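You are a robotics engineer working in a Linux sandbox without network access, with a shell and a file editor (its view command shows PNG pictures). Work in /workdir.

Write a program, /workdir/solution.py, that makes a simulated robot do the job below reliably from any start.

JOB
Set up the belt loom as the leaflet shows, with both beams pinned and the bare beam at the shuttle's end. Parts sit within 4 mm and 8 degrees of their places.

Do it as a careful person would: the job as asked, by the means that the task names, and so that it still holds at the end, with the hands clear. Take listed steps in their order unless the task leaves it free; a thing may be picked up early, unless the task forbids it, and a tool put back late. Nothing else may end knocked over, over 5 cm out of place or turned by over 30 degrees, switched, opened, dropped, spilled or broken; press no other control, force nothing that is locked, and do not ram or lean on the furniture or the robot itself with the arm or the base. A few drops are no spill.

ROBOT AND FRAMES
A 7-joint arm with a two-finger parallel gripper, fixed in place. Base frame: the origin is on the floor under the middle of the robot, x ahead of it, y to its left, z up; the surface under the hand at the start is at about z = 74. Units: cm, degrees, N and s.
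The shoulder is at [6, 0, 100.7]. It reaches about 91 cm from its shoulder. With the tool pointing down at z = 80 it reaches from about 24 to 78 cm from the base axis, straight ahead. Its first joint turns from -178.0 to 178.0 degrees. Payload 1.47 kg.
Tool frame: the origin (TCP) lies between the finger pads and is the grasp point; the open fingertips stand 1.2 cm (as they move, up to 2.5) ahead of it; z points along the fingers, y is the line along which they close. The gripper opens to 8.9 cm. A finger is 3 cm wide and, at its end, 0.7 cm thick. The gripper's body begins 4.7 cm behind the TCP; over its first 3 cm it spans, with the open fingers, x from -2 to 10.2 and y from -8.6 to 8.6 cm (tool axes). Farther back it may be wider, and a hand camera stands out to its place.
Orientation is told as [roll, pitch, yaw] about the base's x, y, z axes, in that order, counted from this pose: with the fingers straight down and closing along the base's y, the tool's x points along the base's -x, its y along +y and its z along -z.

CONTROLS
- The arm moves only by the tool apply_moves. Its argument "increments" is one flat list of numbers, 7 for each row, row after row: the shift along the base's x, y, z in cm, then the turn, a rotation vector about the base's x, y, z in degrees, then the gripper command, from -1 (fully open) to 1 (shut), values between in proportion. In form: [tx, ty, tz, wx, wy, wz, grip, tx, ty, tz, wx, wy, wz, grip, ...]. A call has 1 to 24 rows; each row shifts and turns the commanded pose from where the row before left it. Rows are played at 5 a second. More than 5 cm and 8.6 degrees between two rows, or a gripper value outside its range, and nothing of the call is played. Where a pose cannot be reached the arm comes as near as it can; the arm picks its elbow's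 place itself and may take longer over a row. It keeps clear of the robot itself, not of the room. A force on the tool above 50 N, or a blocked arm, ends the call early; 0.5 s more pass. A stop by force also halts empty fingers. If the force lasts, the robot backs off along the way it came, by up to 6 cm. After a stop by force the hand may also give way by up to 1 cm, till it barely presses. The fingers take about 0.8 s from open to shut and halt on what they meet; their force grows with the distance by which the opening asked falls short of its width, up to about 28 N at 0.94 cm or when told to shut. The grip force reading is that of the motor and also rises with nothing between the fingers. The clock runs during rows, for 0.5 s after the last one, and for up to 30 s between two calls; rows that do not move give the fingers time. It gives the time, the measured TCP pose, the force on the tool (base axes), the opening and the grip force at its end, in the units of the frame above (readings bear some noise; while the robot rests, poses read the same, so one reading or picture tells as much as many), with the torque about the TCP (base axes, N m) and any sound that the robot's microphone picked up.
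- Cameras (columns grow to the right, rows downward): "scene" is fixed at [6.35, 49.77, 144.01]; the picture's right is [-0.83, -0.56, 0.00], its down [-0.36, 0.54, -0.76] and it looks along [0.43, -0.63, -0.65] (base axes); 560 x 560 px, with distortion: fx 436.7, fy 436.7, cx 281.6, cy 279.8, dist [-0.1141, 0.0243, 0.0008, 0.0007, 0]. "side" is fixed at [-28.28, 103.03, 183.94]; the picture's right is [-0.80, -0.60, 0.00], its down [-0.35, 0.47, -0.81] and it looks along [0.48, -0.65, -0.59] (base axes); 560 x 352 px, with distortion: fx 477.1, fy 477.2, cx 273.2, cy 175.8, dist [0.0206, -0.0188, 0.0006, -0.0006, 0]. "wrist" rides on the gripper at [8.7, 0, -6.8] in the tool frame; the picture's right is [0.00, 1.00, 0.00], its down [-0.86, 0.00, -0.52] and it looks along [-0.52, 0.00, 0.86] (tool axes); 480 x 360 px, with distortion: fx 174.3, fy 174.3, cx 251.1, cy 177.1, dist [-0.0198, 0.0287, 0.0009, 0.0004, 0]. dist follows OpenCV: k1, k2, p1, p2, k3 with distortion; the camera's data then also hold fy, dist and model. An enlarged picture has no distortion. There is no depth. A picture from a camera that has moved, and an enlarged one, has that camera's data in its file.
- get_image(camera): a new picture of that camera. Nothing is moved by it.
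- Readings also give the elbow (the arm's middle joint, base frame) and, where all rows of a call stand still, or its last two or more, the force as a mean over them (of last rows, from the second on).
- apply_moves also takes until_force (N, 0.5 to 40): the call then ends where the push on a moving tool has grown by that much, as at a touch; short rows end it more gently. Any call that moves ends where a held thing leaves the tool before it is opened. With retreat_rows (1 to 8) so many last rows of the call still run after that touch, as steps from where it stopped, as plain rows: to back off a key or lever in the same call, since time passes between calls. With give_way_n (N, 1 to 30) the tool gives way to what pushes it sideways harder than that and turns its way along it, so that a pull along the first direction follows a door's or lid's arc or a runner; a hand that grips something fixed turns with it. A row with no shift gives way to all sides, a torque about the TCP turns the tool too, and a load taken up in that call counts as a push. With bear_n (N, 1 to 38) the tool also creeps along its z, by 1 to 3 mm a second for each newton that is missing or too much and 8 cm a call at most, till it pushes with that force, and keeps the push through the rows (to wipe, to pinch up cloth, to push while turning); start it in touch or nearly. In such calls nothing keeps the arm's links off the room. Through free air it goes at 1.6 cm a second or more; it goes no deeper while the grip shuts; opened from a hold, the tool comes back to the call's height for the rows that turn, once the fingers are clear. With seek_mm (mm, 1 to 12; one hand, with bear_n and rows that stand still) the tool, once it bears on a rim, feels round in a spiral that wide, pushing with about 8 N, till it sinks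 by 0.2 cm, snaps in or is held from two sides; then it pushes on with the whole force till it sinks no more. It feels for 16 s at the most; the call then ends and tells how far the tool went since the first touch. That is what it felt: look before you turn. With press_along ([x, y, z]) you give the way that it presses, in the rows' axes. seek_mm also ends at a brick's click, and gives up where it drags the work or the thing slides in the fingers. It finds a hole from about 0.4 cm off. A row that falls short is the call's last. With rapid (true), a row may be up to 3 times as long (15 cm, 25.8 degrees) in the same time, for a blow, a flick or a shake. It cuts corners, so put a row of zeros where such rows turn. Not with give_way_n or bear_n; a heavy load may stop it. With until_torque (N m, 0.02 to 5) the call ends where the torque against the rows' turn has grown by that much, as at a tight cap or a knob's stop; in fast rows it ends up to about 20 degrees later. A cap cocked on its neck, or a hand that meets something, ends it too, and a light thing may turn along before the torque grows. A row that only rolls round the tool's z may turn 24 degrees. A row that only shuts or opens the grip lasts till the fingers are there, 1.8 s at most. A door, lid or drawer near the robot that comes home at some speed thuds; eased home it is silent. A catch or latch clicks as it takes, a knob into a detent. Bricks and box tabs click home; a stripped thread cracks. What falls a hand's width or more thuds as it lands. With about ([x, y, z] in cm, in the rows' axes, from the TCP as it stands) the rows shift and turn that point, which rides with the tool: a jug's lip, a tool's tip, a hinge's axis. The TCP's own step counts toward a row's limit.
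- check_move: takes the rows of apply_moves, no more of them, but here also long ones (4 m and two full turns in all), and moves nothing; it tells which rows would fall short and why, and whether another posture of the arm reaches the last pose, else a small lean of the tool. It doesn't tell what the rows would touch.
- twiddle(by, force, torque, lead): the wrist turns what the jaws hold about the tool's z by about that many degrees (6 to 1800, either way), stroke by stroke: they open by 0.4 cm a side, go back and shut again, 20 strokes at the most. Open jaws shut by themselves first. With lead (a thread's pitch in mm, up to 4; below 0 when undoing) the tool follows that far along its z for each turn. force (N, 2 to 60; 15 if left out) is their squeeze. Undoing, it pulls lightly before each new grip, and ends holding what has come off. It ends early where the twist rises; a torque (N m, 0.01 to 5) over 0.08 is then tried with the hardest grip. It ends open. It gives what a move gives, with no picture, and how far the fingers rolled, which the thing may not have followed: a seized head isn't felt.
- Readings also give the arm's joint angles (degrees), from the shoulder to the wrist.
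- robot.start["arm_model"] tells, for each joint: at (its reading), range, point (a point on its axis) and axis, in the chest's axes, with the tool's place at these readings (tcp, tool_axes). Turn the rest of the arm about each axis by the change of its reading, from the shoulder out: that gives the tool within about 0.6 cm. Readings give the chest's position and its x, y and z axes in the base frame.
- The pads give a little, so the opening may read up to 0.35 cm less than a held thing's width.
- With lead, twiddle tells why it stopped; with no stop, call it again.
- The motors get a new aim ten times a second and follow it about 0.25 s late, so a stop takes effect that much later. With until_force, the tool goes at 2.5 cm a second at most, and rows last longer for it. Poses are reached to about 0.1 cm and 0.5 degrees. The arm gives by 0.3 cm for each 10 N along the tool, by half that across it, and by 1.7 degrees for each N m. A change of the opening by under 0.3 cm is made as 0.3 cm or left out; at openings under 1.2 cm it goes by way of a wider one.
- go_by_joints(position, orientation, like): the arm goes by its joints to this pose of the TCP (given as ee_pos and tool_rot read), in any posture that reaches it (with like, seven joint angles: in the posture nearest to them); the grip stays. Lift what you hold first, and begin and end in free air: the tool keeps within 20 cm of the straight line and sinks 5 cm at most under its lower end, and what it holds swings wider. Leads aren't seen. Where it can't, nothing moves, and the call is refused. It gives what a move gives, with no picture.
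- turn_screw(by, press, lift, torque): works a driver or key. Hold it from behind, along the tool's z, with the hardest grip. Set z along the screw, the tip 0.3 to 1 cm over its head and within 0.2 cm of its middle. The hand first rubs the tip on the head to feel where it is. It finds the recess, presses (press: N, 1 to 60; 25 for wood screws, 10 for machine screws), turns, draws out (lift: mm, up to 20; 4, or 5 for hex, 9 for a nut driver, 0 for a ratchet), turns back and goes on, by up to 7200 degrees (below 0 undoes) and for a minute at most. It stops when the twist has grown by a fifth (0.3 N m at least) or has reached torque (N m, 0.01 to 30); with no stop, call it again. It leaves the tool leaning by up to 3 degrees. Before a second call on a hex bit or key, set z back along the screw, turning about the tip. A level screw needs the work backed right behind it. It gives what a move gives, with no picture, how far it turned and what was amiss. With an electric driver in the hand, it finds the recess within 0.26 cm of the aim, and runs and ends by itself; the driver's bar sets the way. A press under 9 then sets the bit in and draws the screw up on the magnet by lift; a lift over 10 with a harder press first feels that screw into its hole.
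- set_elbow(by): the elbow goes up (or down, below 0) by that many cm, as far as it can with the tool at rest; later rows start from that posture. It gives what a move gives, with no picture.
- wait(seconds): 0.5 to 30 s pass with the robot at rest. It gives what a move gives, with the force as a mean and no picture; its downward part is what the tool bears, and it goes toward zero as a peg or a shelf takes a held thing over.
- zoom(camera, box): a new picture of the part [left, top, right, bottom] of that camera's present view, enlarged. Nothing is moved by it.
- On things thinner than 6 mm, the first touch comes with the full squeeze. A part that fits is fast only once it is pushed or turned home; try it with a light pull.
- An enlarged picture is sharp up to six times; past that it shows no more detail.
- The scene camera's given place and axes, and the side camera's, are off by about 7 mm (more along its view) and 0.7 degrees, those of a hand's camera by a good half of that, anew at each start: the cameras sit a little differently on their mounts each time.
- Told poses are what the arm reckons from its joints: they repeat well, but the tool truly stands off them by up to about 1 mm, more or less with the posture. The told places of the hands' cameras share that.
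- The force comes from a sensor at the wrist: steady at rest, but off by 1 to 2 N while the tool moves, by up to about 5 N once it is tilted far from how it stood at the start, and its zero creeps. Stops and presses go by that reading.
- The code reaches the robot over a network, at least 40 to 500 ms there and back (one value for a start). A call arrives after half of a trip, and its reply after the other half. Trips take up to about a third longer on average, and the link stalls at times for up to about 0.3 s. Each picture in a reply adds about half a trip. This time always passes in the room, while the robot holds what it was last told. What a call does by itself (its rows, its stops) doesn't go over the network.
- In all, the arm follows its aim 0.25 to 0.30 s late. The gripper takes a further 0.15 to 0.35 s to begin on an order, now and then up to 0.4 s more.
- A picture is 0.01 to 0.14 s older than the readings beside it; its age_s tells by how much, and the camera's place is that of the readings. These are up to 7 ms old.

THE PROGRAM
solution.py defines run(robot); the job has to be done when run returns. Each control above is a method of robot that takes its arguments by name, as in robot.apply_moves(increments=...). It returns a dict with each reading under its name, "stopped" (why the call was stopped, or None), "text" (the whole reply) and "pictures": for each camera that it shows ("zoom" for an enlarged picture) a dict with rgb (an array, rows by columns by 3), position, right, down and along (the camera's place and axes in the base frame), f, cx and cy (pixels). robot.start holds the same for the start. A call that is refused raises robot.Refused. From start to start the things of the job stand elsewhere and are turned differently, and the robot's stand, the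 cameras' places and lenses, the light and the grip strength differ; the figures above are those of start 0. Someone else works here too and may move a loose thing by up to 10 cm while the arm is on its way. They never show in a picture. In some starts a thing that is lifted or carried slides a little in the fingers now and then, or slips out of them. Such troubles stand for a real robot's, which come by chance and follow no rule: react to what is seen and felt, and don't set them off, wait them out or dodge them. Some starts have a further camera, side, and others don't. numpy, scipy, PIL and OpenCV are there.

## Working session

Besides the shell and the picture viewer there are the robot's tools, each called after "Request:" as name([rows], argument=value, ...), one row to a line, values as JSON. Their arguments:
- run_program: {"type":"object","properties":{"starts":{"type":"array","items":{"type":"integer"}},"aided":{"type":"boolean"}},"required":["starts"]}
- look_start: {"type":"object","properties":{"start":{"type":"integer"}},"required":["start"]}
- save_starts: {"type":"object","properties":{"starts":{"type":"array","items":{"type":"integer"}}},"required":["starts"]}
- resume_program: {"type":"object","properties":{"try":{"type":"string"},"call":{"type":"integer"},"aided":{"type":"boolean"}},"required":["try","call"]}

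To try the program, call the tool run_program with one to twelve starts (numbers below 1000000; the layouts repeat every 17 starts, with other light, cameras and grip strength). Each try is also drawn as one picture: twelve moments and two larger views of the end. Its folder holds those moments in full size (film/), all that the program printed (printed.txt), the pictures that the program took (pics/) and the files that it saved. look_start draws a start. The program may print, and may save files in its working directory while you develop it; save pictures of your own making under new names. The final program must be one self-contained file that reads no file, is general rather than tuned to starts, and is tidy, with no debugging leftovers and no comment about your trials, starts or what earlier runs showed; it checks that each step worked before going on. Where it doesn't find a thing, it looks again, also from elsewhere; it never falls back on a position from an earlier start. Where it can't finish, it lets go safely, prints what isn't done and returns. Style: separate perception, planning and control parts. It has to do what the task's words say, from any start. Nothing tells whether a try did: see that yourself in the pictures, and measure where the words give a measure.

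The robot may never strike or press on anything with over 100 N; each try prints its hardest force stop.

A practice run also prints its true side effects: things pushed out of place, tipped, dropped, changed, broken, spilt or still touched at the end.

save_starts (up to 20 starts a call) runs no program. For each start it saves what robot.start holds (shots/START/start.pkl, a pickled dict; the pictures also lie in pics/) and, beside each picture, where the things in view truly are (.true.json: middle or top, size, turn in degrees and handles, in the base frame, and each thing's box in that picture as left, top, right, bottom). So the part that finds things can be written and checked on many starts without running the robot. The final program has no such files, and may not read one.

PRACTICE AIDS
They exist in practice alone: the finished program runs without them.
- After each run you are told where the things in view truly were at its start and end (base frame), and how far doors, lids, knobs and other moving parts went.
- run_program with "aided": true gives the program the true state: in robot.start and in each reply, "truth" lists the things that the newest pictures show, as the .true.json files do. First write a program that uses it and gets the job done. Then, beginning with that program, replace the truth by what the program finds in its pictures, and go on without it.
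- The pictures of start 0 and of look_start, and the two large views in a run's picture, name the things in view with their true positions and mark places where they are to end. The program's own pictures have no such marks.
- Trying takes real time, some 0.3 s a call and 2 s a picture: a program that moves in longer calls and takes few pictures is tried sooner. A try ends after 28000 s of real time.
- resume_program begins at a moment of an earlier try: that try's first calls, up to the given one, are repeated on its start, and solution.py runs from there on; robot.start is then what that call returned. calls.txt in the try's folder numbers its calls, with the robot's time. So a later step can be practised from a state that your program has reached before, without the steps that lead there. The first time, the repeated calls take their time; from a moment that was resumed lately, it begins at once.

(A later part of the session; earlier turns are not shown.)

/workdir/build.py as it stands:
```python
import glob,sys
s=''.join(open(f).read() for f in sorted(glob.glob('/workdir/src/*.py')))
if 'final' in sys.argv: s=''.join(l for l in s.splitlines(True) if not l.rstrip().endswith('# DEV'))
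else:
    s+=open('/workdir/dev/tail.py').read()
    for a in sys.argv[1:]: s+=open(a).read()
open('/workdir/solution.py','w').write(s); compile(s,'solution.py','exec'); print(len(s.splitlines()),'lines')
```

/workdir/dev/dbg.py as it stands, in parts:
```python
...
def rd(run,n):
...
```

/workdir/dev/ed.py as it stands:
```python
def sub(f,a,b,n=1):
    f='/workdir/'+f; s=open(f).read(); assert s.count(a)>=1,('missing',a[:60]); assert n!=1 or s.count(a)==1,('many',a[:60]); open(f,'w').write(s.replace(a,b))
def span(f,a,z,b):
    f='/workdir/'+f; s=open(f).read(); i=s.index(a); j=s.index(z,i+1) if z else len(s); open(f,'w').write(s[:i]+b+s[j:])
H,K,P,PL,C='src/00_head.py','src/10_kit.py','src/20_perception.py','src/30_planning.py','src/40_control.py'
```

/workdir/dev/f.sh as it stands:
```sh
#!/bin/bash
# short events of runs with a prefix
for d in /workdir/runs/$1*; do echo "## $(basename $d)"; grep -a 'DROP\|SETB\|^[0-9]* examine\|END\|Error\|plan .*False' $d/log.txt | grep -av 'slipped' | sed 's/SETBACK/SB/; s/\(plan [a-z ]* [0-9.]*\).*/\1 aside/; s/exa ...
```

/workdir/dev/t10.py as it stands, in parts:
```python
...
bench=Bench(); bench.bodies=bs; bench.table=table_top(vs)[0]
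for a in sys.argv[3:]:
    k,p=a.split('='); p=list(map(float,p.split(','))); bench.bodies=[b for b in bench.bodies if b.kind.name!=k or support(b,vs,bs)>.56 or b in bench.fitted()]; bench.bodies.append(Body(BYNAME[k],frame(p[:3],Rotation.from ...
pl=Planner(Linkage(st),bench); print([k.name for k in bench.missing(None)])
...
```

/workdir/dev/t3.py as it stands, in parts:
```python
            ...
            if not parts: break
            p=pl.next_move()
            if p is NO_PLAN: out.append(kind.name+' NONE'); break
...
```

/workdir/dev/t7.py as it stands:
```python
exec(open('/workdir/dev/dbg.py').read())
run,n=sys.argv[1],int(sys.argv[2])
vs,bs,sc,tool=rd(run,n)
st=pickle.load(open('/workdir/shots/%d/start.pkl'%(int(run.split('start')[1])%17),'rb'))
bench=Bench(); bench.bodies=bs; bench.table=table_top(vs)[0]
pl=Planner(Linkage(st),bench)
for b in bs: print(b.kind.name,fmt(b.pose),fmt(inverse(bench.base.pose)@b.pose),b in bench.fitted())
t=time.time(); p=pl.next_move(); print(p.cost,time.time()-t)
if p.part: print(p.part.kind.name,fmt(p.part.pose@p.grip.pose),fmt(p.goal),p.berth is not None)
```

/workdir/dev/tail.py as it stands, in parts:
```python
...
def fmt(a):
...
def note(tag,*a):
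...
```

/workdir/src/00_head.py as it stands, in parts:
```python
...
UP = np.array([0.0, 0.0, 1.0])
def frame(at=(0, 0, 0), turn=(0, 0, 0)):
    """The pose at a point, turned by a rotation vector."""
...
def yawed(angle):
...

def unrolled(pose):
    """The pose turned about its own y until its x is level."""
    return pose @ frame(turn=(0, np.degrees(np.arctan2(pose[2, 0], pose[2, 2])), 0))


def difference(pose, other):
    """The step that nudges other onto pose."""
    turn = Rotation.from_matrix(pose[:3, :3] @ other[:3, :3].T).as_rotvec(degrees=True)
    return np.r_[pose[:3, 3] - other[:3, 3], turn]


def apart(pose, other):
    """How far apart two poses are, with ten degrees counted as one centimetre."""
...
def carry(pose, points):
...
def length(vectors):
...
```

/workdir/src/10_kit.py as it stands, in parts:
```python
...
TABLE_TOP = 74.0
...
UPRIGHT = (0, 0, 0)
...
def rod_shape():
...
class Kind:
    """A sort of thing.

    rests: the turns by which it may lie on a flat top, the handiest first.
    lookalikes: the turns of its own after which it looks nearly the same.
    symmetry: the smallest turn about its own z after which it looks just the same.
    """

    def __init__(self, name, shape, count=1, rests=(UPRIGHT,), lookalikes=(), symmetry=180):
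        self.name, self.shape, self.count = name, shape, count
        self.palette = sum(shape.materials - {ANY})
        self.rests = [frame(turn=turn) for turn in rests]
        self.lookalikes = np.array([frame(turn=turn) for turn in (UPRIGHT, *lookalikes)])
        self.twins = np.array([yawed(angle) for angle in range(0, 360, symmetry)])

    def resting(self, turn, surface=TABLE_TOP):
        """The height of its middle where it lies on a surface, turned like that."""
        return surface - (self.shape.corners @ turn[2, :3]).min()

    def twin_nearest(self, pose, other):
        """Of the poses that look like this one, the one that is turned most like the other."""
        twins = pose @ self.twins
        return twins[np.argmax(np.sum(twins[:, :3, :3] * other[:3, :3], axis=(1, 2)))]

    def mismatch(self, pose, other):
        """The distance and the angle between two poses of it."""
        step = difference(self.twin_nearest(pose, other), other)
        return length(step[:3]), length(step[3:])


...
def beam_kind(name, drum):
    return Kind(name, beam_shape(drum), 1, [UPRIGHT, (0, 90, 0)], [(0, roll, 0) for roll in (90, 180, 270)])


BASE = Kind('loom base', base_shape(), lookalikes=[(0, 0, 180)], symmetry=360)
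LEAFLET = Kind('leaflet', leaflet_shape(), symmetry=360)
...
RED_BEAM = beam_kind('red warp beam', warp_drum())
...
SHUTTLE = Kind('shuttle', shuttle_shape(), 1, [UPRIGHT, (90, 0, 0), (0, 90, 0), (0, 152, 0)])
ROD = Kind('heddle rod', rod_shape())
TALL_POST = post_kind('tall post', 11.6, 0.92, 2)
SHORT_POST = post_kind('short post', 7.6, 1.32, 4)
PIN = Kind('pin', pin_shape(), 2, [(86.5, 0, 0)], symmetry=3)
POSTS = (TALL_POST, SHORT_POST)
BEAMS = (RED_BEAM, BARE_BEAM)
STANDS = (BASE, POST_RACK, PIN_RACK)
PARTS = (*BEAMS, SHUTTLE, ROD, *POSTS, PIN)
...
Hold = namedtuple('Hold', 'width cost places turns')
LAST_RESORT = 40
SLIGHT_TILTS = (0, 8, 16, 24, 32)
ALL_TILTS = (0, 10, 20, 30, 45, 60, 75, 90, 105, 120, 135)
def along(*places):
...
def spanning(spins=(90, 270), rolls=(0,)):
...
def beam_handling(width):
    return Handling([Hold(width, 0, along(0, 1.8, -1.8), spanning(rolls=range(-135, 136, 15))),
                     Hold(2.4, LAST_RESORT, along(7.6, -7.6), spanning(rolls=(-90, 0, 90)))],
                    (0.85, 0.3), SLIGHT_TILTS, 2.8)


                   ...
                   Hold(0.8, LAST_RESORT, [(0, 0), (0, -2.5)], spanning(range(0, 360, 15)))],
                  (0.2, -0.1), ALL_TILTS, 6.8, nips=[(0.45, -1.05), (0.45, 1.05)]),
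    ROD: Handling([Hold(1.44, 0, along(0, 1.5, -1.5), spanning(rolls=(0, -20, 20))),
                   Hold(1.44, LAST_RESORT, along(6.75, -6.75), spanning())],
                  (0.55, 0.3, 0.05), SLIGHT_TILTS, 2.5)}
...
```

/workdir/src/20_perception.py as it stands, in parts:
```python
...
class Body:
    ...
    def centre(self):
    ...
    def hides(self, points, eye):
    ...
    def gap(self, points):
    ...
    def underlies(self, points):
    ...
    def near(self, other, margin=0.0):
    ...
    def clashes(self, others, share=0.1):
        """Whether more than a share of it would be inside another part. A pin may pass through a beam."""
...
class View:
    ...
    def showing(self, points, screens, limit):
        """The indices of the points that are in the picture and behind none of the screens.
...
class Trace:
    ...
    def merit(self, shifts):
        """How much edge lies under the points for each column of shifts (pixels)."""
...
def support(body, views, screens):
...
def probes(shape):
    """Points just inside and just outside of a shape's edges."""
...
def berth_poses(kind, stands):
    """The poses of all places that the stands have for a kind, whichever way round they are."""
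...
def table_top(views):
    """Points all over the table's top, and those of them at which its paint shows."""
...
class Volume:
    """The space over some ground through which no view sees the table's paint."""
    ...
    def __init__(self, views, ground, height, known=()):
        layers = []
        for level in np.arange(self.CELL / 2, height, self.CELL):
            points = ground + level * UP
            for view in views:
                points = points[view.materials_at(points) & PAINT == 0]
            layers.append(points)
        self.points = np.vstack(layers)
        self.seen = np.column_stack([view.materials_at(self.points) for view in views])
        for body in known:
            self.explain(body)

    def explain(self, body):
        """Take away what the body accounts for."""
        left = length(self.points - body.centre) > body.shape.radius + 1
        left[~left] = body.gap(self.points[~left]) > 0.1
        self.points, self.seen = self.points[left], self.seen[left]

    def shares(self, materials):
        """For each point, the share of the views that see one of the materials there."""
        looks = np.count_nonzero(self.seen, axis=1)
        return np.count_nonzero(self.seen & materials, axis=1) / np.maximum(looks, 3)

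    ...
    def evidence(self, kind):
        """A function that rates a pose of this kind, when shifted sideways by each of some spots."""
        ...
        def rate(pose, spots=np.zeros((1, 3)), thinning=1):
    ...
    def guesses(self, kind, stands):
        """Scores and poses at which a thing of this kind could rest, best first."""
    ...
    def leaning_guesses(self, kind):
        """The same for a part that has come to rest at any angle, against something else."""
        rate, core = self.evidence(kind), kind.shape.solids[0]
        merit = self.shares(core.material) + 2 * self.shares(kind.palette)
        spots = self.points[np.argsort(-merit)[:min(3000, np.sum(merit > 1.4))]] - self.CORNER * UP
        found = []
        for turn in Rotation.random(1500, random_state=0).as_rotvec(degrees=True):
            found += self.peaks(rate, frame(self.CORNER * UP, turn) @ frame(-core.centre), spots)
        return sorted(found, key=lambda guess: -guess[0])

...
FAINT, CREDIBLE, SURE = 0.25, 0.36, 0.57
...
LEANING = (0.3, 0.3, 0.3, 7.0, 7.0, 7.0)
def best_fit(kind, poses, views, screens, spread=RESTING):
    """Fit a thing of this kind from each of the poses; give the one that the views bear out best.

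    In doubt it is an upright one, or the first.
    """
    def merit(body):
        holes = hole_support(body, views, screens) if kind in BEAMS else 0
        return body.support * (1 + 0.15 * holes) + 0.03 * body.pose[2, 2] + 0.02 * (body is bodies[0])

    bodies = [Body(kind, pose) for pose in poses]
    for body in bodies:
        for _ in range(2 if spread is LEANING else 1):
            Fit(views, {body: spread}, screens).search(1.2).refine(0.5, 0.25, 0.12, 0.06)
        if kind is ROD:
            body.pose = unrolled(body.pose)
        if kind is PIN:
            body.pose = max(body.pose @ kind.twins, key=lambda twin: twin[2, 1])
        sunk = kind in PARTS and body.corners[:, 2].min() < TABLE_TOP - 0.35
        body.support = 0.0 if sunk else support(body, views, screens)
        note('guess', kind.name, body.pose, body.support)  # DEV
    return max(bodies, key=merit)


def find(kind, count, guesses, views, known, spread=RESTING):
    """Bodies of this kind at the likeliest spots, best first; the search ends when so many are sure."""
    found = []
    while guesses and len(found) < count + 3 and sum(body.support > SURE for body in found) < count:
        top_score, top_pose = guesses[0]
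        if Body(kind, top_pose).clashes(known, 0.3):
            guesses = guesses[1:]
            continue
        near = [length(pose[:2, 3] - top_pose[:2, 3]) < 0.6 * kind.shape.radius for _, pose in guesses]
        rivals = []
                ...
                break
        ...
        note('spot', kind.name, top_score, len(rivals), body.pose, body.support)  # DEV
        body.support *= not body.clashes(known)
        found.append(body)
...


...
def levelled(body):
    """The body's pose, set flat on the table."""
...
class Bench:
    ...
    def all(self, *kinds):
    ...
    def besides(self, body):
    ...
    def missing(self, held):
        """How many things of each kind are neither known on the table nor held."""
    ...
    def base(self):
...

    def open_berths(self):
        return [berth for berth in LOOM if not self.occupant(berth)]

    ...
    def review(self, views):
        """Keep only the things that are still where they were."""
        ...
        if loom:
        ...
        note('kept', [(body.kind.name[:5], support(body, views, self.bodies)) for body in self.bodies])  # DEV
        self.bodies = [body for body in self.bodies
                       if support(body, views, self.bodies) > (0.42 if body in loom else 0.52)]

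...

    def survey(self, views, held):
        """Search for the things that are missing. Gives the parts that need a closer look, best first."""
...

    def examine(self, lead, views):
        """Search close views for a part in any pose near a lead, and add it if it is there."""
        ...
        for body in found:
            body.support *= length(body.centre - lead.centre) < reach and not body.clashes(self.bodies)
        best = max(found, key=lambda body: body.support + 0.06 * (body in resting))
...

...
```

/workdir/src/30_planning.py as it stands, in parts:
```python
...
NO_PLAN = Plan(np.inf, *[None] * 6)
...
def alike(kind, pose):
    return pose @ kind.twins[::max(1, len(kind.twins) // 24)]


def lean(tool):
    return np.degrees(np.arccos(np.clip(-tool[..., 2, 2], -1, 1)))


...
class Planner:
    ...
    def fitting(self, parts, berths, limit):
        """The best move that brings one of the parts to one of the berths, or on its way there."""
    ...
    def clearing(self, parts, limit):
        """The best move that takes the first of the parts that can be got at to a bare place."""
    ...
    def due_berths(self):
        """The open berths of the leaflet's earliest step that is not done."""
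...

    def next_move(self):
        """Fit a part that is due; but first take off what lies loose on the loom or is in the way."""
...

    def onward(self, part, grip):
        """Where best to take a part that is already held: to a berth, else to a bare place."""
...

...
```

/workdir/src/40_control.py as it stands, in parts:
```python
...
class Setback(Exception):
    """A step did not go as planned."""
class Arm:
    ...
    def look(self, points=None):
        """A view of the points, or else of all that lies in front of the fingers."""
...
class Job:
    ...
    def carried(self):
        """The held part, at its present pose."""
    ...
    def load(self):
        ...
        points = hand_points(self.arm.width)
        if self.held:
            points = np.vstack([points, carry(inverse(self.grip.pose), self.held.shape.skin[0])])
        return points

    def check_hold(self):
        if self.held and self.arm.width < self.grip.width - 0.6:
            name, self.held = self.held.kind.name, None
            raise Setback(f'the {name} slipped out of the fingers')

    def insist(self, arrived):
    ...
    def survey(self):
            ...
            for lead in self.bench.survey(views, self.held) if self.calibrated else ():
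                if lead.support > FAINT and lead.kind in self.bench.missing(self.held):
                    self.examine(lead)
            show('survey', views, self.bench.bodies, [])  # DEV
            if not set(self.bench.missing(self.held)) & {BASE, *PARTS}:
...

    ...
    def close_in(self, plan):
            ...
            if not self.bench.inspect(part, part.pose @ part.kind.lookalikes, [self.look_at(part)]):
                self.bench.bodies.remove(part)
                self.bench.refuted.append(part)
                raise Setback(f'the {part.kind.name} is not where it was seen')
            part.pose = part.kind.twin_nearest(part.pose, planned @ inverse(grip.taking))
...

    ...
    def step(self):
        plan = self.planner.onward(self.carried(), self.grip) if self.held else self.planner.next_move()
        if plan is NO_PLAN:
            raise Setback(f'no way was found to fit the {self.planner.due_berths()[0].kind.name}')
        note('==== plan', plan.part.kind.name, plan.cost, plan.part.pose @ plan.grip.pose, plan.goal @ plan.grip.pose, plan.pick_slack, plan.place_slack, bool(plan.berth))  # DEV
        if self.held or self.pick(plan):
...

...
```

```bash
cd /workdir && python3 - <<'EOF'
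exec(open('dev/ed.py').read())
span(H,"def unrolled(pose):","def difference","")
sub(K,"""    symmetry: the smallest turn about its own z after which it looks just the same.
""","""    symmetry: the smallest turns about its own y and z after which it looks just the same.
""")
sub(K,"lookalikes=(), symmetry=180):","lookalikes=(), symmetry=(360, 180)):")
sub(K,"np.array([yawed(angle) for angle in range(0, 360, symmetry)])","""np.array([yawed(yaw) @ frame(turn=(0, roll, 0))
                               for yaw in range(0, 360, symmetry[1]) for roll in range(0, 360, symmetry[0])])""")
sub(K,"symmetry=360)","symmetry=(360, 360))",0)
sub(K,"symmetry=3)","symmetry=(360, 3))")
sub(K,"ROD = Kind('heddle rod', rod_shape())","ROD = Kind('heddle rod', rod_shape(), 1, [UPRIGHT, (90, 0, 0)], symmetry=(3, 180))")
sub(K,"1, [UPRIGHT, (0, 90, 0)], [(0, roll, 0) for roll in (90, 180, 270)])","1, [UPRIGHT, (0, 90, 0), (90, 0, 0)],\n                [(0, roll, 0) for roll in (90, 180, 270)])")
sub(K,"SLIGHT_TILTS = (0, 8, 16, 24, 32)","SLIGHT_TILTS = (0, 8, 16, 24, 32, 45, 58)")
sub(K,"(0.85, 0.3), SLIGHT","(0.85, 0.4, 0.15), SLIGHT")
sub(K,"(0.2, -0.1), ALL_TILTS","(0.2,), ALL_TILTS")
sub(K,"spanning(rolls=(0, -20, 20))),\n                   Hold(1.44, LAST_RESORT, along(6.75, -6.75), spanning())]","spanning(rolls=range(-180, 180, 15))),\n                   Hold(1.44, LAST_RESORT, along(3, -3, 6.75, -6.75), spanning(rolls=range(-180, 180, 15)))]")
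sub(PL,"return pose @ kind.twins[::max(1, len(kind.twins) // 24)]","return pose @ kind.twins[::5 if kind in (PIN, ROD) else 1]")
span(P,"        if kind is ROD:\n            body.pose = unrolled","        sunk =","        body.pose = max(body.pose @ kind.twins, key=lambda twin: twin[2, 1] + twin[2, 2])\n")
sub(P,"def find(kind, count,",'''def plausible(body, views, known):
    """Whether the body is not inside a known one, nor mostly hidden, nor afloat in the air."""
    points = carry(body.pose, probes(body.shape)[0])
    shown, whole = (sum(len(view.showing(points, screens, 60)[0]) for view in views) for screens in (known, []))
    skin = carry(body.pose, body.shape.skin[0])
    gaps = [other.gap(skin).min() for other in known if body.near(other)]
    return not body.clashes(known) and shown > 0.25 * whole and min([skin[:, 2].min() - TABLE_TOP, *gaps]) < 0.7


def find(kind, count,''')
sub(P,"len(found) < count + 3 and","len(found) < count + 6 and")
sub(P,"body.support *= not body.clashes(known)","body.support *= kind not in PARTS or plausible(body, views, known)")
sub(P,"< reach and not body.clashes(self.bodies)","< reach and plausible(body, views, self.bodies)")
span(P,"        self.bodies = [body for body in self.bodies\n                       if support","    def survey(self, views, held)",'''        needed = {body: 0.42 if body in loom else 0.3 if self.berthed(body) else 0.5 for body in self.bodies}
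        self.bodies = [body for body in self.bodies if support(body, views, self.bodies) > needed[body]]

    def berthed(self, body):
        return any(length(pose[:3, 3] - body.centre) < 0.5 for pose in berth_poses(body.kind, self.all(*STANDS)))

    def refute(self, part):
        """Forget a part, and want a closer look before believing it to be there again."""
        self.bodies.remove(part)
        self.refuted.append(part)

    def trusts(self, body):
        """Whether a body seen from afar can do without a closer look."""
        if any(other.kind is body.kind and length(other.centre - body.centre) < 1.5 for other in self.refuted):
            return False
        if body.kind not in PARTS:
            return body.support > CREDIBLE
        if self.berthed(body):
            return body.support > 0.45
        return body.support > SURE and apart(body.pose, levelled(body)) < 0.5

''')
sub(C,"""                self.bench.bodies.remove(part)
                self.bench.refuted.append(part)
""","""                self.bench.refute(part)
""")
sub(C,"""            self.bench.bodies.remove(part)
            raise Setback(f'the fingers did not""","""            self.bench.refute(part)
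            raise Setback(f'the fingers did not""")
sub(P,"    def open_berths(self):","""    def loose(self):
        fitted = self.fitted()
        return [part for part in self.all(*PARTS) if part not in fitted]

    def open_berths(self):""")
span(PL,"    def next_move(self):","    def onward(",'''    def uncovered(self, part):
        """Whether nothing is over the part, so that it can be lifted out."""
        points = carry(part.pose, part.shape.skin[0])
        return not any(other.hides(points, part.centre + 1000 * UP).any()
                       for other in self.bench.besides(part) if other.kind in (*BEAMS, PIN, ROD))

    def next_move(self, undoing):
        """Fit a part that is due; but first take off what lies loose on the loom or is in the way.

        With undoing, a fitted part that is in the way may come out again, too.
        """
        berths, loose = self.due_berths(), self.bench.loose()
        strays = [part for part in loose if self.bench.base.underlies(part.corners).any()]
        due = [part for part in strays or loose if part.kind is berths[0].kind]
        places = np.array([part.centre for part in due + strays]
                          + [(self.bench.base.pose @ berth.pose)[:3, 3] for berth in berths])
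        for limit in (LAST_RESORT, np.inf) if due or strays else ():
            plan = self.fitting(due, berths, limit)
            if plan is NO_PLAN:
                neighbours = nearby([part for part in loose if part not in due], places)
                plan = self.clearing(dict.fromkeys(strays + neighbours + due), limit)
            if plan is not NO_PLAN:
                return plan
        if undoing and strays:
            return self.clearing(nearby(filter(self.uncovered, self.bench.fitted()), strays[0].centre[None]), np.inf)
        return NO_PLAN

''')
sub(PL,"def lean(tool):",'''def nearby(parts, places):
    """Those of the parts that are within a hand's width of the places, nearest first."""
    gaps = {part: part.gap(places).min() for part in parts}
    return sorted((part for part in gaps if gaps[part] < 8), key=gaps.get)


def lean(tool):''')
span(C,"        plan = self.planner.onward(self.carried()","        note('==== plan'",'''        if self.held:
            plan = self.planner.onward(self.carried(), self.grip)
        else:
            plan = self.planner.next_move(undoing=self.fumbles > 1)
        if plan is NO_PLAN:
            for part in itertools.filterfalse(self.bench.berthed, self.bench.loose()) if not self.held else ():
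                self.bench.refute(part)
            raise Setback(f'no way was found to fit the {self.planner.due_berths()[0].kind.name}')
''')
for f in ('dev/t3.py','dev/t7.py','dev/t10.py'): sub(f,"next_move()","next_move(True)")
EOF
sed -i 's/bench.bodies=\[b for b in bench.bodies if b.kind.name!=k or support(b,vs,bs)>.56 or b in bench.fitted()\]/bench.bodies=[b for b in bench.bodies if b.kind.name!=k or (support(b,vs,bs)>.56 and length(b.centre-p[:3])>3) or b in bench.fitted()]/' dev/t10.py
(echo 74; python3 dev/t9.py 033_start74 61 | grep "LEAD\|red\|^\[" ;python3 dev/t10.py 033_start74 61 "red warp beam=52,24.4,76.8,0,59,92"; python3 dev/t10.py 033_start74 61 "red warp beam=52,24.4,76.8,0,-59,92"; echo 60; python3 dev/t9.py 033_start60 150 | grep "LEAD\|hed\|^\[" ) > /tmp/o1 2>&1 &
(echo 60; python3 dev/t10.py 033_start60 150 "heddle rod=49.9,-9.3,83.9,90,0,10"; echo 65;  python3 dev/t10.py 033_start65 117; python3 dev/t3.py 0 7) > /tmp/o2 2>&1; wait; cat /tmp/o1 /tmp/o2
```

```text
74
LEAD red warp beam 0.51 [52.09 24.45 75.30|92.1 88.6 -0.2]  16s
['red warp beam'] 51s
[]
red warp beam 19.1 [52.00 24.40 76.80|0.0 59.0 92.0] [52.00 24.36 79.15|-1.0 -0.0 -178.0] -> [50.81 20.15 80.99|0.1 0.0 -91.4] [50.86 22.19 82.16|-60.0 -0.1 -1.4] (2.24, (0, 0), 0.15) True 1s
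[]
red warp beam 19.1 [52.00 24.40 76.80|-0.0 -59.0 92.0] [52.00 24.44 79.15|1.0 0.0 -178.0] -> [50.81 20.15 80.99|-0.1 -0.0 88.6] [50.86 22.19 82.16|60.0 0.1 178.6] (2.24, (0, 0), 0.15) True 1s
60
LEAD heddle rod 0.65 [49.82 -9.26 83.85|89.4 -0.0 -72.1]  6s
['heddle rod'] 35s
60
[]
heddle rod 25.6 [49.90 -9.30 83.90|90.0 0.0 10.0] [50.69 -10.99 85.07|-0.0 58.0 -65.0] -> [47.22 -11.42 84.74|0.1 -15.0 -20.9] [47.64 -10.33 86.61|-0.0 -31.9 -110.8] (1.44, (0, 0), 0.3) True 4s
65
[]
bare beam 2.9 [33.22 -2.81 81.01|-0.1 -14.7 6.8] [32.88 -3.30 82.55|15.3 15.4 -79.1] -> [38.00 33.00 75.20|0.0 0.0 180.0] [38.00 33.45 76.79|0.0 16.0 90.0] (2.08, (0, 0), 0.85) False 25s
pin 43.1 [35.32 2.68 77.24|87.3 -0.0 -20.9] [36.25 5.11 79.42|-0.0 2.7 69.1] -> [33.00 -44.50 74.65|86.5 0.0 0.0] [33.00 -41.86 76.79|0.0 3.5 90.0] (0.8, (0, -2.5), 0.2) False 7s
pin 13.3 [33.00 -44.50 74.65|86.5 0.0 0.0] [33.00 -48.72 76.90|0.0 -26.5 90.0] -> [32.39 4.97 79.74|-0.0 -0.0 156.6] [31.60 3.13 84.09|-0.0 60.0 -113.5] (1.6, (0, 3.2), 0.2) True 0s
0 shu0.4 sho0.0 sho0.0 sho0.0 sho0.0 tal0.7 tal0.0 red0.0 bar0.4/8,8 pin0.0 pin0.0 hed1.5 4.6s
7 shu0.4 sho0.0 sho0.0 sho1.2 sho2.5/20,20 tal1.2 tal0.0 red2.0 bar0.0 pin0.6/10,10 pin2.5/20,20 hed0.4/8,8 8.5s
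```

```bash
cd /workdir && V=spot python3 dev/t9.py 033_start74 61 | grep "red"; cat > /tmp/q.py <<'EOF'
exec(open('/workdir/dev/dbg.py').read())
vs,bs,sc,tool=rd('033_start74',61); known=[b for b in bs if b.kind is not RED_BEAM]
vol=Volume(vs,table_top(vs)[0],15,known); rate=vol.evidence(RED_BEAM)
for r in (59,-59):
    p=frame((52,24.4,76.8),Rotation.from_euler('xyz',(0,r,92),degrees=True).as_rotvec(degrees=True))
    b=best_fit(RED_BEAM,[p],vs,known,LEANING); print(rate(p),fmt(b.pose),b.support,plausible(b,vs,known),b.clashes(known))
EOF
python3 /tmp/q.py
```

```text
spot red warp beam 0.39 8 [80.34 58.22 83.00|90.5 0.7 -147.7] 0.14
spot red warp beam 0.35 4 [52.09 24.45 75.30|92.1 88.6 -0.2] 0.51
spot red warp beam 0.30 8 [21.63 59.65 83.04|89.2 -0.4 -83.9] 0.19
spot red warp beam 0.20 5 [82.73 52.13 83.01|89.2 -0.0 53.4] 0.11
spot red warp beam 0.19 6 [75.89 63.20 83.00|90.2 0.0 33.5] 0.08
spot red warp beam 0.17 1 [49.87 -6.97 81.04|0.1 0.1 -90.1] 0.07
spot red warp beam 0.17 6 [21.30 64.92 82.98|89.8 0.0 -64.3] 0.21
LEAD red warp beam 0.51 [52.09 24.45 75.30|92.1 88.6 -0.2]  22s
spot red warp beam 0.46 8 [80.96 58.61 79.83|108.4 2.3 -19.5] 0.00
spot red warp beam 0.35 8 [77.20 53.77 81.92|100.9 47.5 -107.6] 0.22
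spot red warp beam 0.29 8 [74.86 59.32 83.58|18.6 50.6 178.5] 0.26
spot red warp beam 0.26 8 [78.36 47.89 85.36|40.2 -39.3 110.9] 0.07
spot red warp beam 0.18 8 [73.65 51.00 84.11|53.0 -22.6 76.8] 0.13
spot red warp beam 0.16 8 [76.18 64.26 81.49|8.9 14.4 7.1] 0.15
['red warp beam'] 57s
[0.49304143] [51.93 24.36 76.74|3.9 63.9 93.1] 0.7686667620195206 True False
[0.52066326] [51.94 24.32 76.66|2.0 -40.2 88.1] 0.6959770442697747 True False
```

```bash
cd /workdir && python3 - <<'EOF'
exec(open('dev/ed.py').read())
sub(P,"""        spots = self.points[np.argsort(-merit)[:min(3000, np.sum(merit > 1.4))]] - self.CORNER * UP
""","""        likely, merit = self.points[merit > 1.4], merit[merit > 1.4]
        _, tiles, bulk = np.unique(likely[:, :2] // 6, axis=0, return_inverse=True, return_counts=True)
        spots = likely[np.argsort(bulk[tiles.ravel()] / 1000 - merit)[:4000]] - self.CORNER * UP
""")
EOF
V=spot python3 dev/t9.py 033_start74 61 | grep "red" | tail -4 & python3 dev/t1.py 31 32 | cut -c1-600; wait; python3 build.py dev/drop.py
```

```text
LEAD red warp beam 0.51 [52.09 24.45 75.30|92.1 88.6 -0.2]  19s
spot red warp beam 0.55 8 [51.93 24.36 76.74|3.9 63.8 93.1] 0.77
LEAD red warp beam 0.77 [51.93 24.36 76.74|3.9 63.8 93.1]  33s
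['red warp beam'] 33s
31 True LEAD short post 0.67 [45.68 17.23 75.37|17.9 -89.7 8.2] LEAD shuttle 0.46 [42.28 21.63 75.34|0.3 0.1 93.1] LEAD short post 0.46 [31.39 19.72 77.83|0.3 -0.1 20.9] LEAD short post 0.46 [43.37 21.62 75.13|91.1 0.6 94.3] LEAD shuttle 0.32 [61.38 22.08 77.86|179.9 28.3 -174.8] LEAD shuttle 0.31 [46.46 18.12 74.97|179.9 -27.4 116.8] LEAD short post 0.29 [41.12 20.89 75.08|166.1 -89.5 179.3] LEAD shuttle 0.27 [44.72 16.35 74.98|179.9 -26.5 -65.0] LEAD shuttle 0.46 [42.30 21.64 75.37|0.4 0.9 93.2] LEAD shuttle 0.34 [46.58 17.89 75.01|179.2 15.9 -63.2] LEAD shuttle 0.31 [43.32 16.11 75.07|179.8
32 True LEAD short post 0.55 [27.34 34.60 77.84|0.1 0.0 99.7] LEAD shuttle 0.55 [40.38 36.55 75.19|0.2 -0.9 177.0] LEAD short post 0.49 [40.55 37.56 75.09|90.0 0.0 177.2] LEAD shuttle 0.37 [53.87 34.74 77.82|179.7 -28.1 1.8] LEAD short post 0.27 [39.25 34.77 75.06|165.7 -89.3 -51.3] LEAD shuttle 0.35 [40.48 36.50 75.08|178.8 42.1 175.6] LEAD shuttle 0.28 [54.00 35.20 83.95|108.4 -11.4 2.2] LEAD short post 0.54 [40.36 35.36 75.65|78.8 -24.6 178.5] LEAD short post 0.54 [40.63 37.65 76.09|94.0 24.9 -2.9] LEAD short post 0.31 [67.84 4.24 77.68|17.8 40.5 -93.0] LEAD short post 0.31 [28.41 34.64 77.
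2113 lines
```

```bash
cd /workdir && python3 - <<'EOF'
exec(open('dev/ed.py').read())
span(P,"    def survey(self, views, held)","    def examine(self, lead",'''    def sift(self, found, held):
        """Add the missing bodies that can be trusted, and give the parts that need a closer look."""
        for body in sorted(found, key=lambda body: -body.support):
            if body.support > FAINT and body.kind in self.missing(held):
                note('found', body.kind.name, body.pose, body.support)  # DEV
                if self.trusts(body):
                    self.bodies.append(body)
                elif body.kind in PARTS and not body.clashes(self.bodies):
                    yield body

    def survey(self, views, held):
        """Search for the things that are missing, giving the parts that need a closer look one by one."""
        self.review(views)
        self.table, self.paint = table_top(views)
        low = Volume(views, self.table[length(self.table[:, :2]) < 100], 15, self.bodies)
        for kind, count in self.missing(held).items():
            volume = low
            if kind is LEAFLET:
                ground = np.unique([*self.table, *self.table + (15, 0, 0)], axis=0)
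                volume = Volume(views, ground, 27, self.bodies)
            found = find(kind, count, volume.guesses(kind, self.all(*STANDS)), views, self.bodies)
            weak = [body for body in found if body.support < 0.45 and kind in PARTS]
            yield from self.sift([body for body in found if body not in weak], held)
            if kind in PARTS and kind in self.missing(held):
                low.explain(self.all(kind))
                leaning = find(kind, 1, low.leaning_guesses(kind), views, self.bodies, LEANING)
                yield from self.sift(weak + leaning, held)
            low.explain(self.all(kind))
        for base in self.all(BASE):
            base.pose = max(base.pose @ BASE.lookalikes, key=self.count_fitted)

''')
sub(P,"""        for body in known:
            self.explain(body)
""","""        self.explain(known)
""")
span(P,"    def explain(self, body):","    def shares(",'''    def explain(self, bodies):
        """Take away what the bodies account for."""
        for body in bodies:
            left = length(self.points - body.centre) > body.shape.radius + 1
            left[~left] = body.gap(self.points[~left]) > 0.1
            self.points, self.seen = self.points[left], self.seen[left]

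''')
sub(C,"""                if lead.support > FAINT and lead.kind in self.bench.missing(self.held):
                    self.examine(lead)
""","""                self.examine(lead)
""")
sub(P,"""        if self.berthed(body):
            return body.support > 0.45
        return body.support > SURE and apart(body.pose, levelled(body)) < 0.5
""","""        needed = 0.45 if self.berthed(body) else SURE if apart(body.pose, levelled(body)) < 0.5 else 1
        return body.support > needed and not body.clashes(self.bodies)
""")
EOF
python3 dev/t1.py 26 33 | cut -c1-700; python3 build.py dev/drop.py; rm -rf keep/src_033; cp -r src keep/src_034; du -sh runs; df -h . | tail -1
```

```text
26 True LEAD short post 0.85 [62.62 32.00 75.15|89.9 0.2 164.2] LEAD short post 0.85 [62.61 32.00 75.16|89.9 0.3 164.2] loom  0.50 leafl 0.83 post  0.60 pin r 0.76 red w 0.79 bare  0.75 shutt 0.77 heddl 0.75 tall  0.78 tall  0.76 short 0.79 short 0.78 short 0.72 pin 0.81 pin 0.72 ['short post'] 36s
33 True LEAD short post 0.48 [72.87 -4.17 77.89|0.5 0.2 -108.6] LEAD short post 0.36 [81.65 -7.47 78.13|33.4 27.9 -92.4] LEAD short post 0.35 [80.97 -8.13 78.99|33.7 24.5 -94.5] loom  0.47 leafl 0.69 post  0.59 pin r 0.67 red w 0.70 bare  0.72 shutt 0.64 heddl 0.72 ERR 0.44 0.6 t0 tall  0.78 tall  0.77 short 0.71 short 0.65 short 0.63 ERR 0.23 4.9 t0 pin 0.66 pin 0.56 ['short post'] 51s
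2117 lines
2.6G	runs
/dev/vda        252G  4.1G   78G   5% /
```

Request:
run_program(starts=[62,64,66,67,68,69], aided=true)

```text
start 62: the program ran to its end; ended at 976 s after 633 calls; force stops 0; side effects: none; picture: runs/034_start62/film.png
truly, at the start (base frame, cm): loom base middle [55.3, 4.8, 75.3], turned -91.0 degrees; short post middle [38.9, 31.5, 77.8], turned -152.0 degrees; short post middle [69.4, 14.1, 77.8], turned 129.0 degrees; short post middle [40.3, -9.9, 77.8], turned 44.0 degrees; short post middle [35.0, 25.1, 77.8], turned -19.0 degrees; tall post middle [64.3, 36.5, 80.8], turned -110.0 degrees; tall post middle [62.3, 30.9, 80.8], turned -110.0 degrees; red warp beam middle [60.6, -17.6, 75.2], turned -87.0 degrees; bare beam middle [60.2, -22.7, 75.2], turned -86.0 degrees; heddle rod middle [50.8, -31.8, 77.9], turned -108.0 degrees; brass pin middle [46.7, -34.6, 78.9], turned -108.0 degrees; brass pin middle [52.4, -36.5, 78.9], turned -108.0 degrees; weaving shuttle middle [39.8, 15.0, 75.2], turned 164.0 degrees; post rack middle [61.5, 37.5, 75.3], turned -110.0 degrees
truly, at the end (base frame, cm): loom base middle [55.1, 4.6, 75.3], turned -91.0 degrees; short post middle [49.9, -8.8, 78.8], turned -92.0 degrees; short post middle [59.5, -9.1, 78.8], turned -91.0 degrees; short post middle [50.6, 18.2, 78.8], turned 89.0 degrees; short post middle [60.2, 18.0, 78.8], turned -91.0 degrees; tall post middle [60.0, 6.9, 80.8], turned -92.0 degrees; tall post middle [50.4, 7.2, 80.8], turned -91.0 degrees; red warp beam middle [55.5, 18.1, 81.0], turned -91.0 degrees; bare beam middle [54.8, -8.9, 81.0], turned 89.0 degrees; heddle rod middle [55.2, 7.1, 84.8], turned 88.0 degrees; brass pin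 middle [47.7, 18.3, 79.7], turned 166.0 degrees; brass pin middle [47.0, -8.7, 79.7], turned -86.0 degrees; weaving shuttle middle [55.0, -1.0, 77.2], turned -91.0 degrees; leaflet middle [84.4, 5.3, 87.3], turned -90.0 degrees; pin rack middle [50.3, -33.2, 75.8], turned -108.0 degrees

start 64: the program ran to its end; ended at 896 s after 482 calls; force stops 0; side effects: loom bare beam is still touched; picture: runs/034_start64/film.png
truly, at the start (base frame, cm): loom base middle [49.7, -8.1, 75.3], turned -24.0 degrees; short post middle [35.5, 13.4, 77.8], turned 45.0 degrees; short post middle [77.7, 24.7, 77.8], turned -98.0 degrees; short post middle [69.0, 12.5, 77.8], turned 52.0 degrees; short post middle [57.8, 34.0, 77.8], turned 44.0 degrees; tall post middle [61.1, 18.8, 80.8], turned -88.0 degrees; tall post middle [61.4, 12.8, 80.8], turned -88.0 degrees; red warp beam middle [55.4, -30.1, 75.2], turned -91.0 degrees; bare beam middle [59.0, -39.2, 75.2], turned -94.0 degrees; heddle rod middle [48.6, -48.2, 77.9], turned -96.0 degrees; brass pin middle [45.2, -51.8, 78.9], turned -96.0 degrees; brass pin middle [51.2, -52.4, 78.9], turned -96.0 degrees; weaving shuttle middle [44.7, 27.0, 75.2], turned -155.0 degrees; pin rack middle [48.4, -49.7, 75.8], turned -96.0 degrees
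truly, at the end (base frame, cm): loom base middle [49.2, -7.4, 75.3], turned -21.0 degrees; short post middle [38.4, 1.9, 78.8], turned -21.0 degrees; short post middle [63.5, -7.9, 78.8], turned -21.0 degrees; short post middle [60.1, -16.8, 78.8], turned 157.0 degrees; short post middle [34.9, -7.0, 78.8], turned -21.0 degrees; tall post middle [45.1, -11.0, 80.8], turned 159.0 degrees; tall post middle [48.6, -2.0, 80.8], turned 159.0 degrees; red warp beam middle [36.6, -2.6, 81.0], turned 159.0 degrees; bare beam middle [42.2, 41.7, 108.6], turned -18.0 degrees; heddle rod middle [48.6, -48.2, 77.9], turned -96.0 degrees; brass pin middle [45.2, -51.8, 78.9], turned -96.0 degrees; brass pin middle [51.2, -52.4, 78.9], turned -96.0 degrees; weaving shuttle middle [54.4, -9.5, 77.2], turned 159.0 degrees; post rack middle [58.1, 18.7, 75.3], turned -88.0 degrees
^^^^^^^^^^^^^^^^^^
  File "solution.py", line 1167, in survey
    volume = Volume(views, ground, 27, self.bodies)
  File "solution.py", line 882, in __init__
    points = ground + level * UP
             ~~~~~~~^~~~~~~~~~~~
ValueError: operands could not be broadcast together with shapes (0,) (3,)

start 66: the program ran to its end; ended at 1372 s after 724 calls; force stops 0; side effects: none; picture: runs/034_start66/film.png
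truly, at the start (base frame, cm): loom base middle [43.7, 10.0, 75.3], turned 29.0 degrees; short post middle [33.1, 34.6, 77.8], turned -4.0 degrees; short post middle [60.9, 30.2, 77.8], turned -31.0 degrees; short post middle [27.3, 34.5, 77.8], turned 91.0 degrees; short post middle [38.8, 45.9, 77.8], turned -137.0 degrees; tall post middle [53.9, 37.7, 80.8], turned -90.0 degrees; tall post middle [53.9, 31.7, 80.8], turned -90.0 degrees; red warp beam middle [51.6, -11.3, 75.2], turned -80.0 degrees; bare beam middle [48.2, -17.8, 75.2], turned -87.0 degrees; heddle rod middle [42.9, -26.0, 77.9], turned -100.0 degrees; brass pin middle [39.3, -29.4, 78.9], turned -100.0 degrees; brass pin middle [45.2, -30.4, 78.9], turned -100.0 degrees; weaving shuttle middle [40.4, 36.4, 75.2], turned -3.0 degrees; post rack middle [50.9, 37.7, 75.3], turned -90.0 degrees
truly, at the end (base frame, cm): loom base middle [43.7, 10.0, 75.3], turned 29.0 degrees; short post middle [53.3, 20.7, 78.8], turned -151.0 degrees; short post middle [57.9, 12.3, 78.8], turned 29.0 degrees; short post middle [29.6, 7.8, 78.8], turned 29.0 degrees; short post middle [34.2, -0.6, 78.8], turned 29.0 degrees; tall post middle [43.8, 4.6, 80.8], turned -151.0 degrees; tall post middle [39.2, 13.1, 80.8], turned 29.0 degrees; red warp beam middle [31.9, 3.6, 81.0], turned -151.0 degrees; bare beam middle [55.6, 16.4, 81.0], turned -151.0 degrees; heddle rod middle [41.6, 8.9, 84.8], turned -151.0 degrees; brass pin middle [59.3, 9.7, 79.7], turned -88.0 degrees; brass pin middle [35.6, -3.2, 79.7], turned 31.0 degrees; weaving shuttle middle [48.5, 12.7, 77.2], turned 29.0 degrees; leaflet middle [75.1, 5.7, 87.3], turned -93.0 degrees; pin rack middle [42.7, -27.7, 75.8], turned -99.0 degrees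; post rack middle [50.9, 37.7, 75.3], turned -90.0 degrees

start 67: the program ran to its end; ended at 1519 s after 691 calls; force stops 0; side effects: loom pin is still touched; picture: runs/034_start67/film.png
truly, at the start (base frame, cm): loom base middle [57.6, -0.4, 75.3], turned -82.0 degrees; short post middle [50.3, 42.3, 77.8], turned -51.0 degrees; short post middle [72.7, -4.2, 77.8], turned -108.0 degrees; short post middle [74.1, 17.5, 77.8], turned 67.0 degrees; short post middle [76.7, 27.7, 77.8], turned 172.0 degrees; tall post middle [63.4, 28.8, 80.8], turned -91.0 degrees; tall post middle [63.3, 22.8, 80.8], turned -91.0 degrees; red warp beam middle [62.1, -22.1, 75.2], turned -91.0 degrees; bare beam middle [55.9, -27.8, 75.2], turned -84.0 degrees; heddle rod middle [54.1, -36.4, 77.9], turned -80.0 degrees; brass pin middle [51.9, -40.9, 78.9], turned -80.0 degrees; brass pin middle [57.7, -39.8, 78.9], turned -80.0 degrees; weaving shuttle middle [41.6, 22.9, 75.2], turned 117.0 degrees; post rack middle [60.4, 28.9, 75.3], turned -91.0 degrees
truly, at the end (base frame, cm): loom base middle [57.4, -0.7, 75.3], turned -82.0 degrees; short post middle [50.7, 12.0, 78.8], turned -81.0 degrees; short post middle [64.2, -13.3, 78.8], turned 99.0 degrees; short post middle [60.2, 13.4, 78.8], turned 97.0 degrees; short post middle [54.7, -14.8, 78.8], turned 99.0 degrees; tall post middle [52.3, 1.1, 80.8], turned -81.0 degrees; tall post middle [61.8, 2.5, 80.8], turned -82.0 degrees; red warp beam middle [55.5, 12.7, 81.0], turned -82.0 degrees; bare beam middle [59.5, -14.0, 81.0], turned -81.0 degrees; heddle rod middle [54.1, -36.4, 77.9], turned -80.0 degrees; brass pin middle [47.6, 12.7, 86.1], turned 129.0 degrees; brass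 pin middle [57.8, -39.8, 78.9], turned -80.0 degrees; weaving shuttle middle [58.3, -6.1, 77.2], turned 98.0 degrees; post rack middle [60.4, 28.9, 75.3], turned -91.0 degrees

                                                       ~~~~~~~~~~~~^^^^^^
  File "solution.py", line 1775, in look_at
    return self.arm.look(np.vstack([body.corners for body in bodies]))
                                    ^^^^^^^^^^^^
AttributeError: 'NoneType' object has no attribute 'corners'

start 68: the program ran to its end; ended at 1278 s after 619 calls; force stops 0; side effects: none; picture: runs/034_start68/film.png
truly, at the start (base frame, cm): loom base middle [48.2, -12.5, 75.3], turned 174.0 degrees; short post middle [43.8, 20.3, 77.8], turned 157.0 degrees; short post middle [69.0, 25.5, 77.8], turned -108.0 degrees; short post middle [69.9, -2.7, 77.8], turned 130.0 degrees; short post middle [62.6, 26.9, 77.8], turned 83.0 degrees; tall post middle [61.3, 10.0, 80.8], turned -90.0 degrees; tall post middle [61.3, 4.0, 80.8], turned -90.0 degrees; red warp beam middle [55.1, -31.5, 75.2], turned -93.0 degrees; bare beam middle [66.9, -37.6, 75.2], turned -90.0 degrees; heddle rod middle [42.6, -47.4, 77.9], turned -75.0 degrees; brass pin middle [40.8, -52.0, 78.9], turned -75.0 degrees; brass pin middle [46.5, -50.5, 78.9], turned -75.0 degrees; weaving shuttle middle [40.2, 10.5, 75.2], turned -103.0 degrees; post rack middle [58.3, 10.0, 75.3], turned -90.0 degrees
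truly, at the end (base frame, cm): loom base middle [48.2, -12.5, 75.3], turned 174.0 degrees; short post middle [43.8, 20.3, 77.8], turned 157.0 degrees; short post middle [69.0, 25.5, 77.8], turned -108.0 degrees; short post middle [69.9, -2.7, 77.8], turned 130.0 degrees; short post middle [62.6, 26.9, 77.8], turned 83.0 degrees; tall post middle [61.3, 10.0, 80.8], turned -90.0 degrees; tall post middle [61.3, 4.0, 80.8], turned -90.0 degrees; red warp beam middle [55.1, -31.5, 75.2], turned -93.0 degrees; bare beam middle [66.9, -37.6, 75.2], turned -90.0 degrees; heddle rod middle [42.6, -47.4, 77.9], turned -75.0 degrees; brass pin middle [40.8, -52.0, 78.9], turned -75.0 degrees; brass pin middle [46.5, -50.5, 78.9], turned -75.0 degrees; weaving shuttle middle [38.5, 33.7, 75.1], turned 91.0 degrees; post rack middle [58.3, 10.0, 75.3], turned -90.0 degrees
The loom is not finished, as the shuttle cannot be made out between the fingers. Not seen in place: 1 x shuttle, 4 x short post, 2 x tall post, 1 x red warp beam, 1 x bare beam, 2 x pin, 1 x heddle rod

start 69: the program ran to its end; ended at 1299 s after 711 calls; force stops 0; side effects: none; picture: runs/034_start69/film.png
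truly, at the start (base frame, cm): loom base middle [45.0, -1.3, 75.3], turned -177.0 degrees; short post middle [42.5, 13.9, 77.8], turned 151.0 degrees; short post middle [60.3, 28.0, 77.8], turned -178.0 degrees; short post middle [39.1, 24.3, 77.8], turned -74.0 degrees; short post middle [50.0, 49.5, 77.8], turned 147.0 degrees; tall post middle [53.0, 30.0, 80.8], turned -99.0 degrees; tall post middle [52.0, 24.1, 80.8], turned -99.0 degrees; red warp beam middle [39.0, -15.3, 75.2], turned -95.0 degrees; bare beam middle [51.1, -22.0, 75.2], turned -81.0 degrees; heddle rod middle [60.1, -32.7, 77.9], turned -98.0 degrees; brass pin middle [56.5, -36.3, 78.9], turned -98.0 degrees; brass pin middle [62.5, -37.1, 78.9], turned -98.0 degrees; weaving shuttle middle [37.4, 41.0, 75.2], turned 40.0 degrees; post rack middle [50.0, 30.5, 75.3], turned -99.0 degrees; leaflet middle [77.6, 7.2, 87.3], turned -84.0 degrees
truly, at the end (base frame, cm): loom base middle [45.0, -1.3, 75.3], turned -177.0 degrees; short post middle [58.2, 4.2, 78.8], turned 3.0 degrees; short post middle [31.8, -6.7, 78.8], turned -177.0 degrees; short post middle [31.3, 2.8, 78.8], turned -177.0 degrees; short post middle [58.7, -5.4, 78.8], turned -176.0 degrees; tall post middle [47.7, -6.0, 80.8], turned -177.0 degrees; tall post middle [47.3, 3.6, 80.8], turned 3.0 degrees; red warp beam middle [58.5, -0.6, 81.0], turned -177.0 degrees; bare beam middle [31.6, -1.9, 81.0], turned 3.0 degrees; heddle rod middle [47.5, -1.2, 84.8], turned 3.0 degrees; brass pin middle [58.1, 7.2, 79.7], turned 18.0 degrees; brass pin middle [31.1, 5.8, 79.7], turned -74.0 degrees; weaving shuttle middle [39.5, -1.6, 77.2], turned 3.0 degrees; pin rack middle [59.9, -34.2, 75.8], turned -98.0 degrees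; leaflet middle [77.6, 7.2, 87.3], turned -84.0 degrees; post rack middle [50.0, 30.5, 75.3], turned -99.0 degrees
```

```bash
cd /workdir; dev/f.sh 034 100 | sed 's/ \[.*\]//' | paste -sd' ' | sed 's/## /\n/g; s/====//g; s/  */ /g' | cut -c1-1500
```

```text
034_start62 284 DROP short post 0.80 341 ex short post 0.48 0.17 0.28 357 ex short post 0.45 0.17 0.31 384 ex short post 0.79 0.76 0.77 505 DROP tall post 1.03 552 ex tall post 0.84 0.83 0.85 552 plan tall post 11.88 aside 692 DROP bare beam 0.63 784 DROP pin -0.08 829 ex pin 0.64 0.77 0.79 976 END real 1078 cpu 215 
034_start64 108 DROP shuttle 0.55 388 SB the short post is not where it was put 555 DROP tall post 0.49 610 ex tall post 0.83 0.76 0.78 610 plan tall post 1.75 aside 789 DROP bare beam 0.39 859 SB the base is no longer where it was ValueError: operands could not be broadcast together with shapes (0,) (3,) 895 END real 860 cpu 126 
034_start66 79 ex shuttle 0.55 0.67 0.74 303 DROP short post 0.80 346 ex short post 0.80 0.75 0.77 527 DROP red warp beam -0.01 574 ex red warp beam 0.69 0.81 0.85 975 plan red warp beam 18.65 aside 1107 DROP bare beam 0.56 1294 DROP heddle rod 0.24 1372 END real 1703 cpu 615 
034_start67 96 ex shuttle 0.49 0.63 0.78 133 ex short post 0.55 0.58 0.66 152 ex short post 0.51 0.59 0.66 195 ex pin 0.45 0.59 0.67 390 DROP short post 0.18 451 ex short post 0.68 0.65 0.71 509 plan short post 1.50 aside 752 DROP red warp beam 0.27 809 ex red warp beam 0.61 0.70 0.76 809 SB no way was found to fit the red warp beam 890 ex red warp beam 0.63 0.68 0.72 907 ex bare beam 0.68 0.65 0.67 907 plan red warp beam 41.00 aside 976 plan shuttle 62.21 aside 1018 SB the shuttle is not where it was seen 1095 ex shuttle 0.44 0.66 0.77 1179 DROP bare beam 0.02 1237 ex bare beam 0.74 0.69 0.71 AttributeError: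 'NoneType' object has no attribute 'corners' 1519 END real 1744 cpu 568 
034_start68 93 DROP shuttle 0.61 133 ex shuttle 0.68 0.66 0.69 133 plan shuttle 62.22 aside 195 SB the shuttle is not where it was put 238 ex shuttle 0.83 0.61 0.63 238 plan shuttle 59.31 aside 274 SB the shuttle is not where it was seen 317 ex shuttle 0.84 0.70 0.73 317 plan shuttle 59.91 aside 370 SB the shuttle cannot be made out between the fingers 398 plan shuttle 11.11 aside 412 SB the shuttle cannot be made out between the fingers 439 plan shuttle 11.11 aside 452 SB the shuttle cannot be made out between the fingers 519 ex shuttle 0.71 0.68 0.70 519 plan shuttle 59.07 aside 572 SB the shuttle cannot be made out between the fingers 598 plan shuttle 11.11 aside 610 SB the shuttle cannot be made out between the fingers 637 plan shuttle 11.11 aside 649 SB the shuttle cannot be made out between the fingers 715 ex shuttle 0.72 0.69 0.71 715 plan shuttle 59.04 aside 766 SB the shuttle cannot be made out between the fingers 794 plan shuttle 11.11 aside 808 SB the shuttle cannot be made out between the fingers 835 plan shuttle 11.11 aside 847 SB the shuttle cannot be made out between the fingers 911 ex shuttle 0.71 0.62 0.65 911 plan shuttle 58.97 aside 969 SB the shuttle cannot be made out between the fingers 998 plan shuttle 11.11 aside 1011 SB the shuttle cannot be made out between the fingers 1039 plan shuttle 11.11 aside 1051 SB the shuttle cannot be made out between the fingers 1117 ex shuttle 0.85 0.65 0.67 1117 plan shuttle 59.04 aside 1170 SB the shuttle cannot be made
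034_start69 101 DROP shuttle 0.91 152 ex shuttle 0.76 0.62 0.64 152 plan shuttle 19.36 aside 205 SB the shuttle is not where it was put 275 ex shuttle 0.44 0.40 0.64 444 DROP short post 0.14 496 ex short post 0.81 0.73 0.77 553 plan short post 7.59 aside 851 DROP bare beam 0.16 902 ex bare beam 0.78 0.77 0.79 1204 DROP heddle rod 0.48 1299 END real 1414 cpu 322
```

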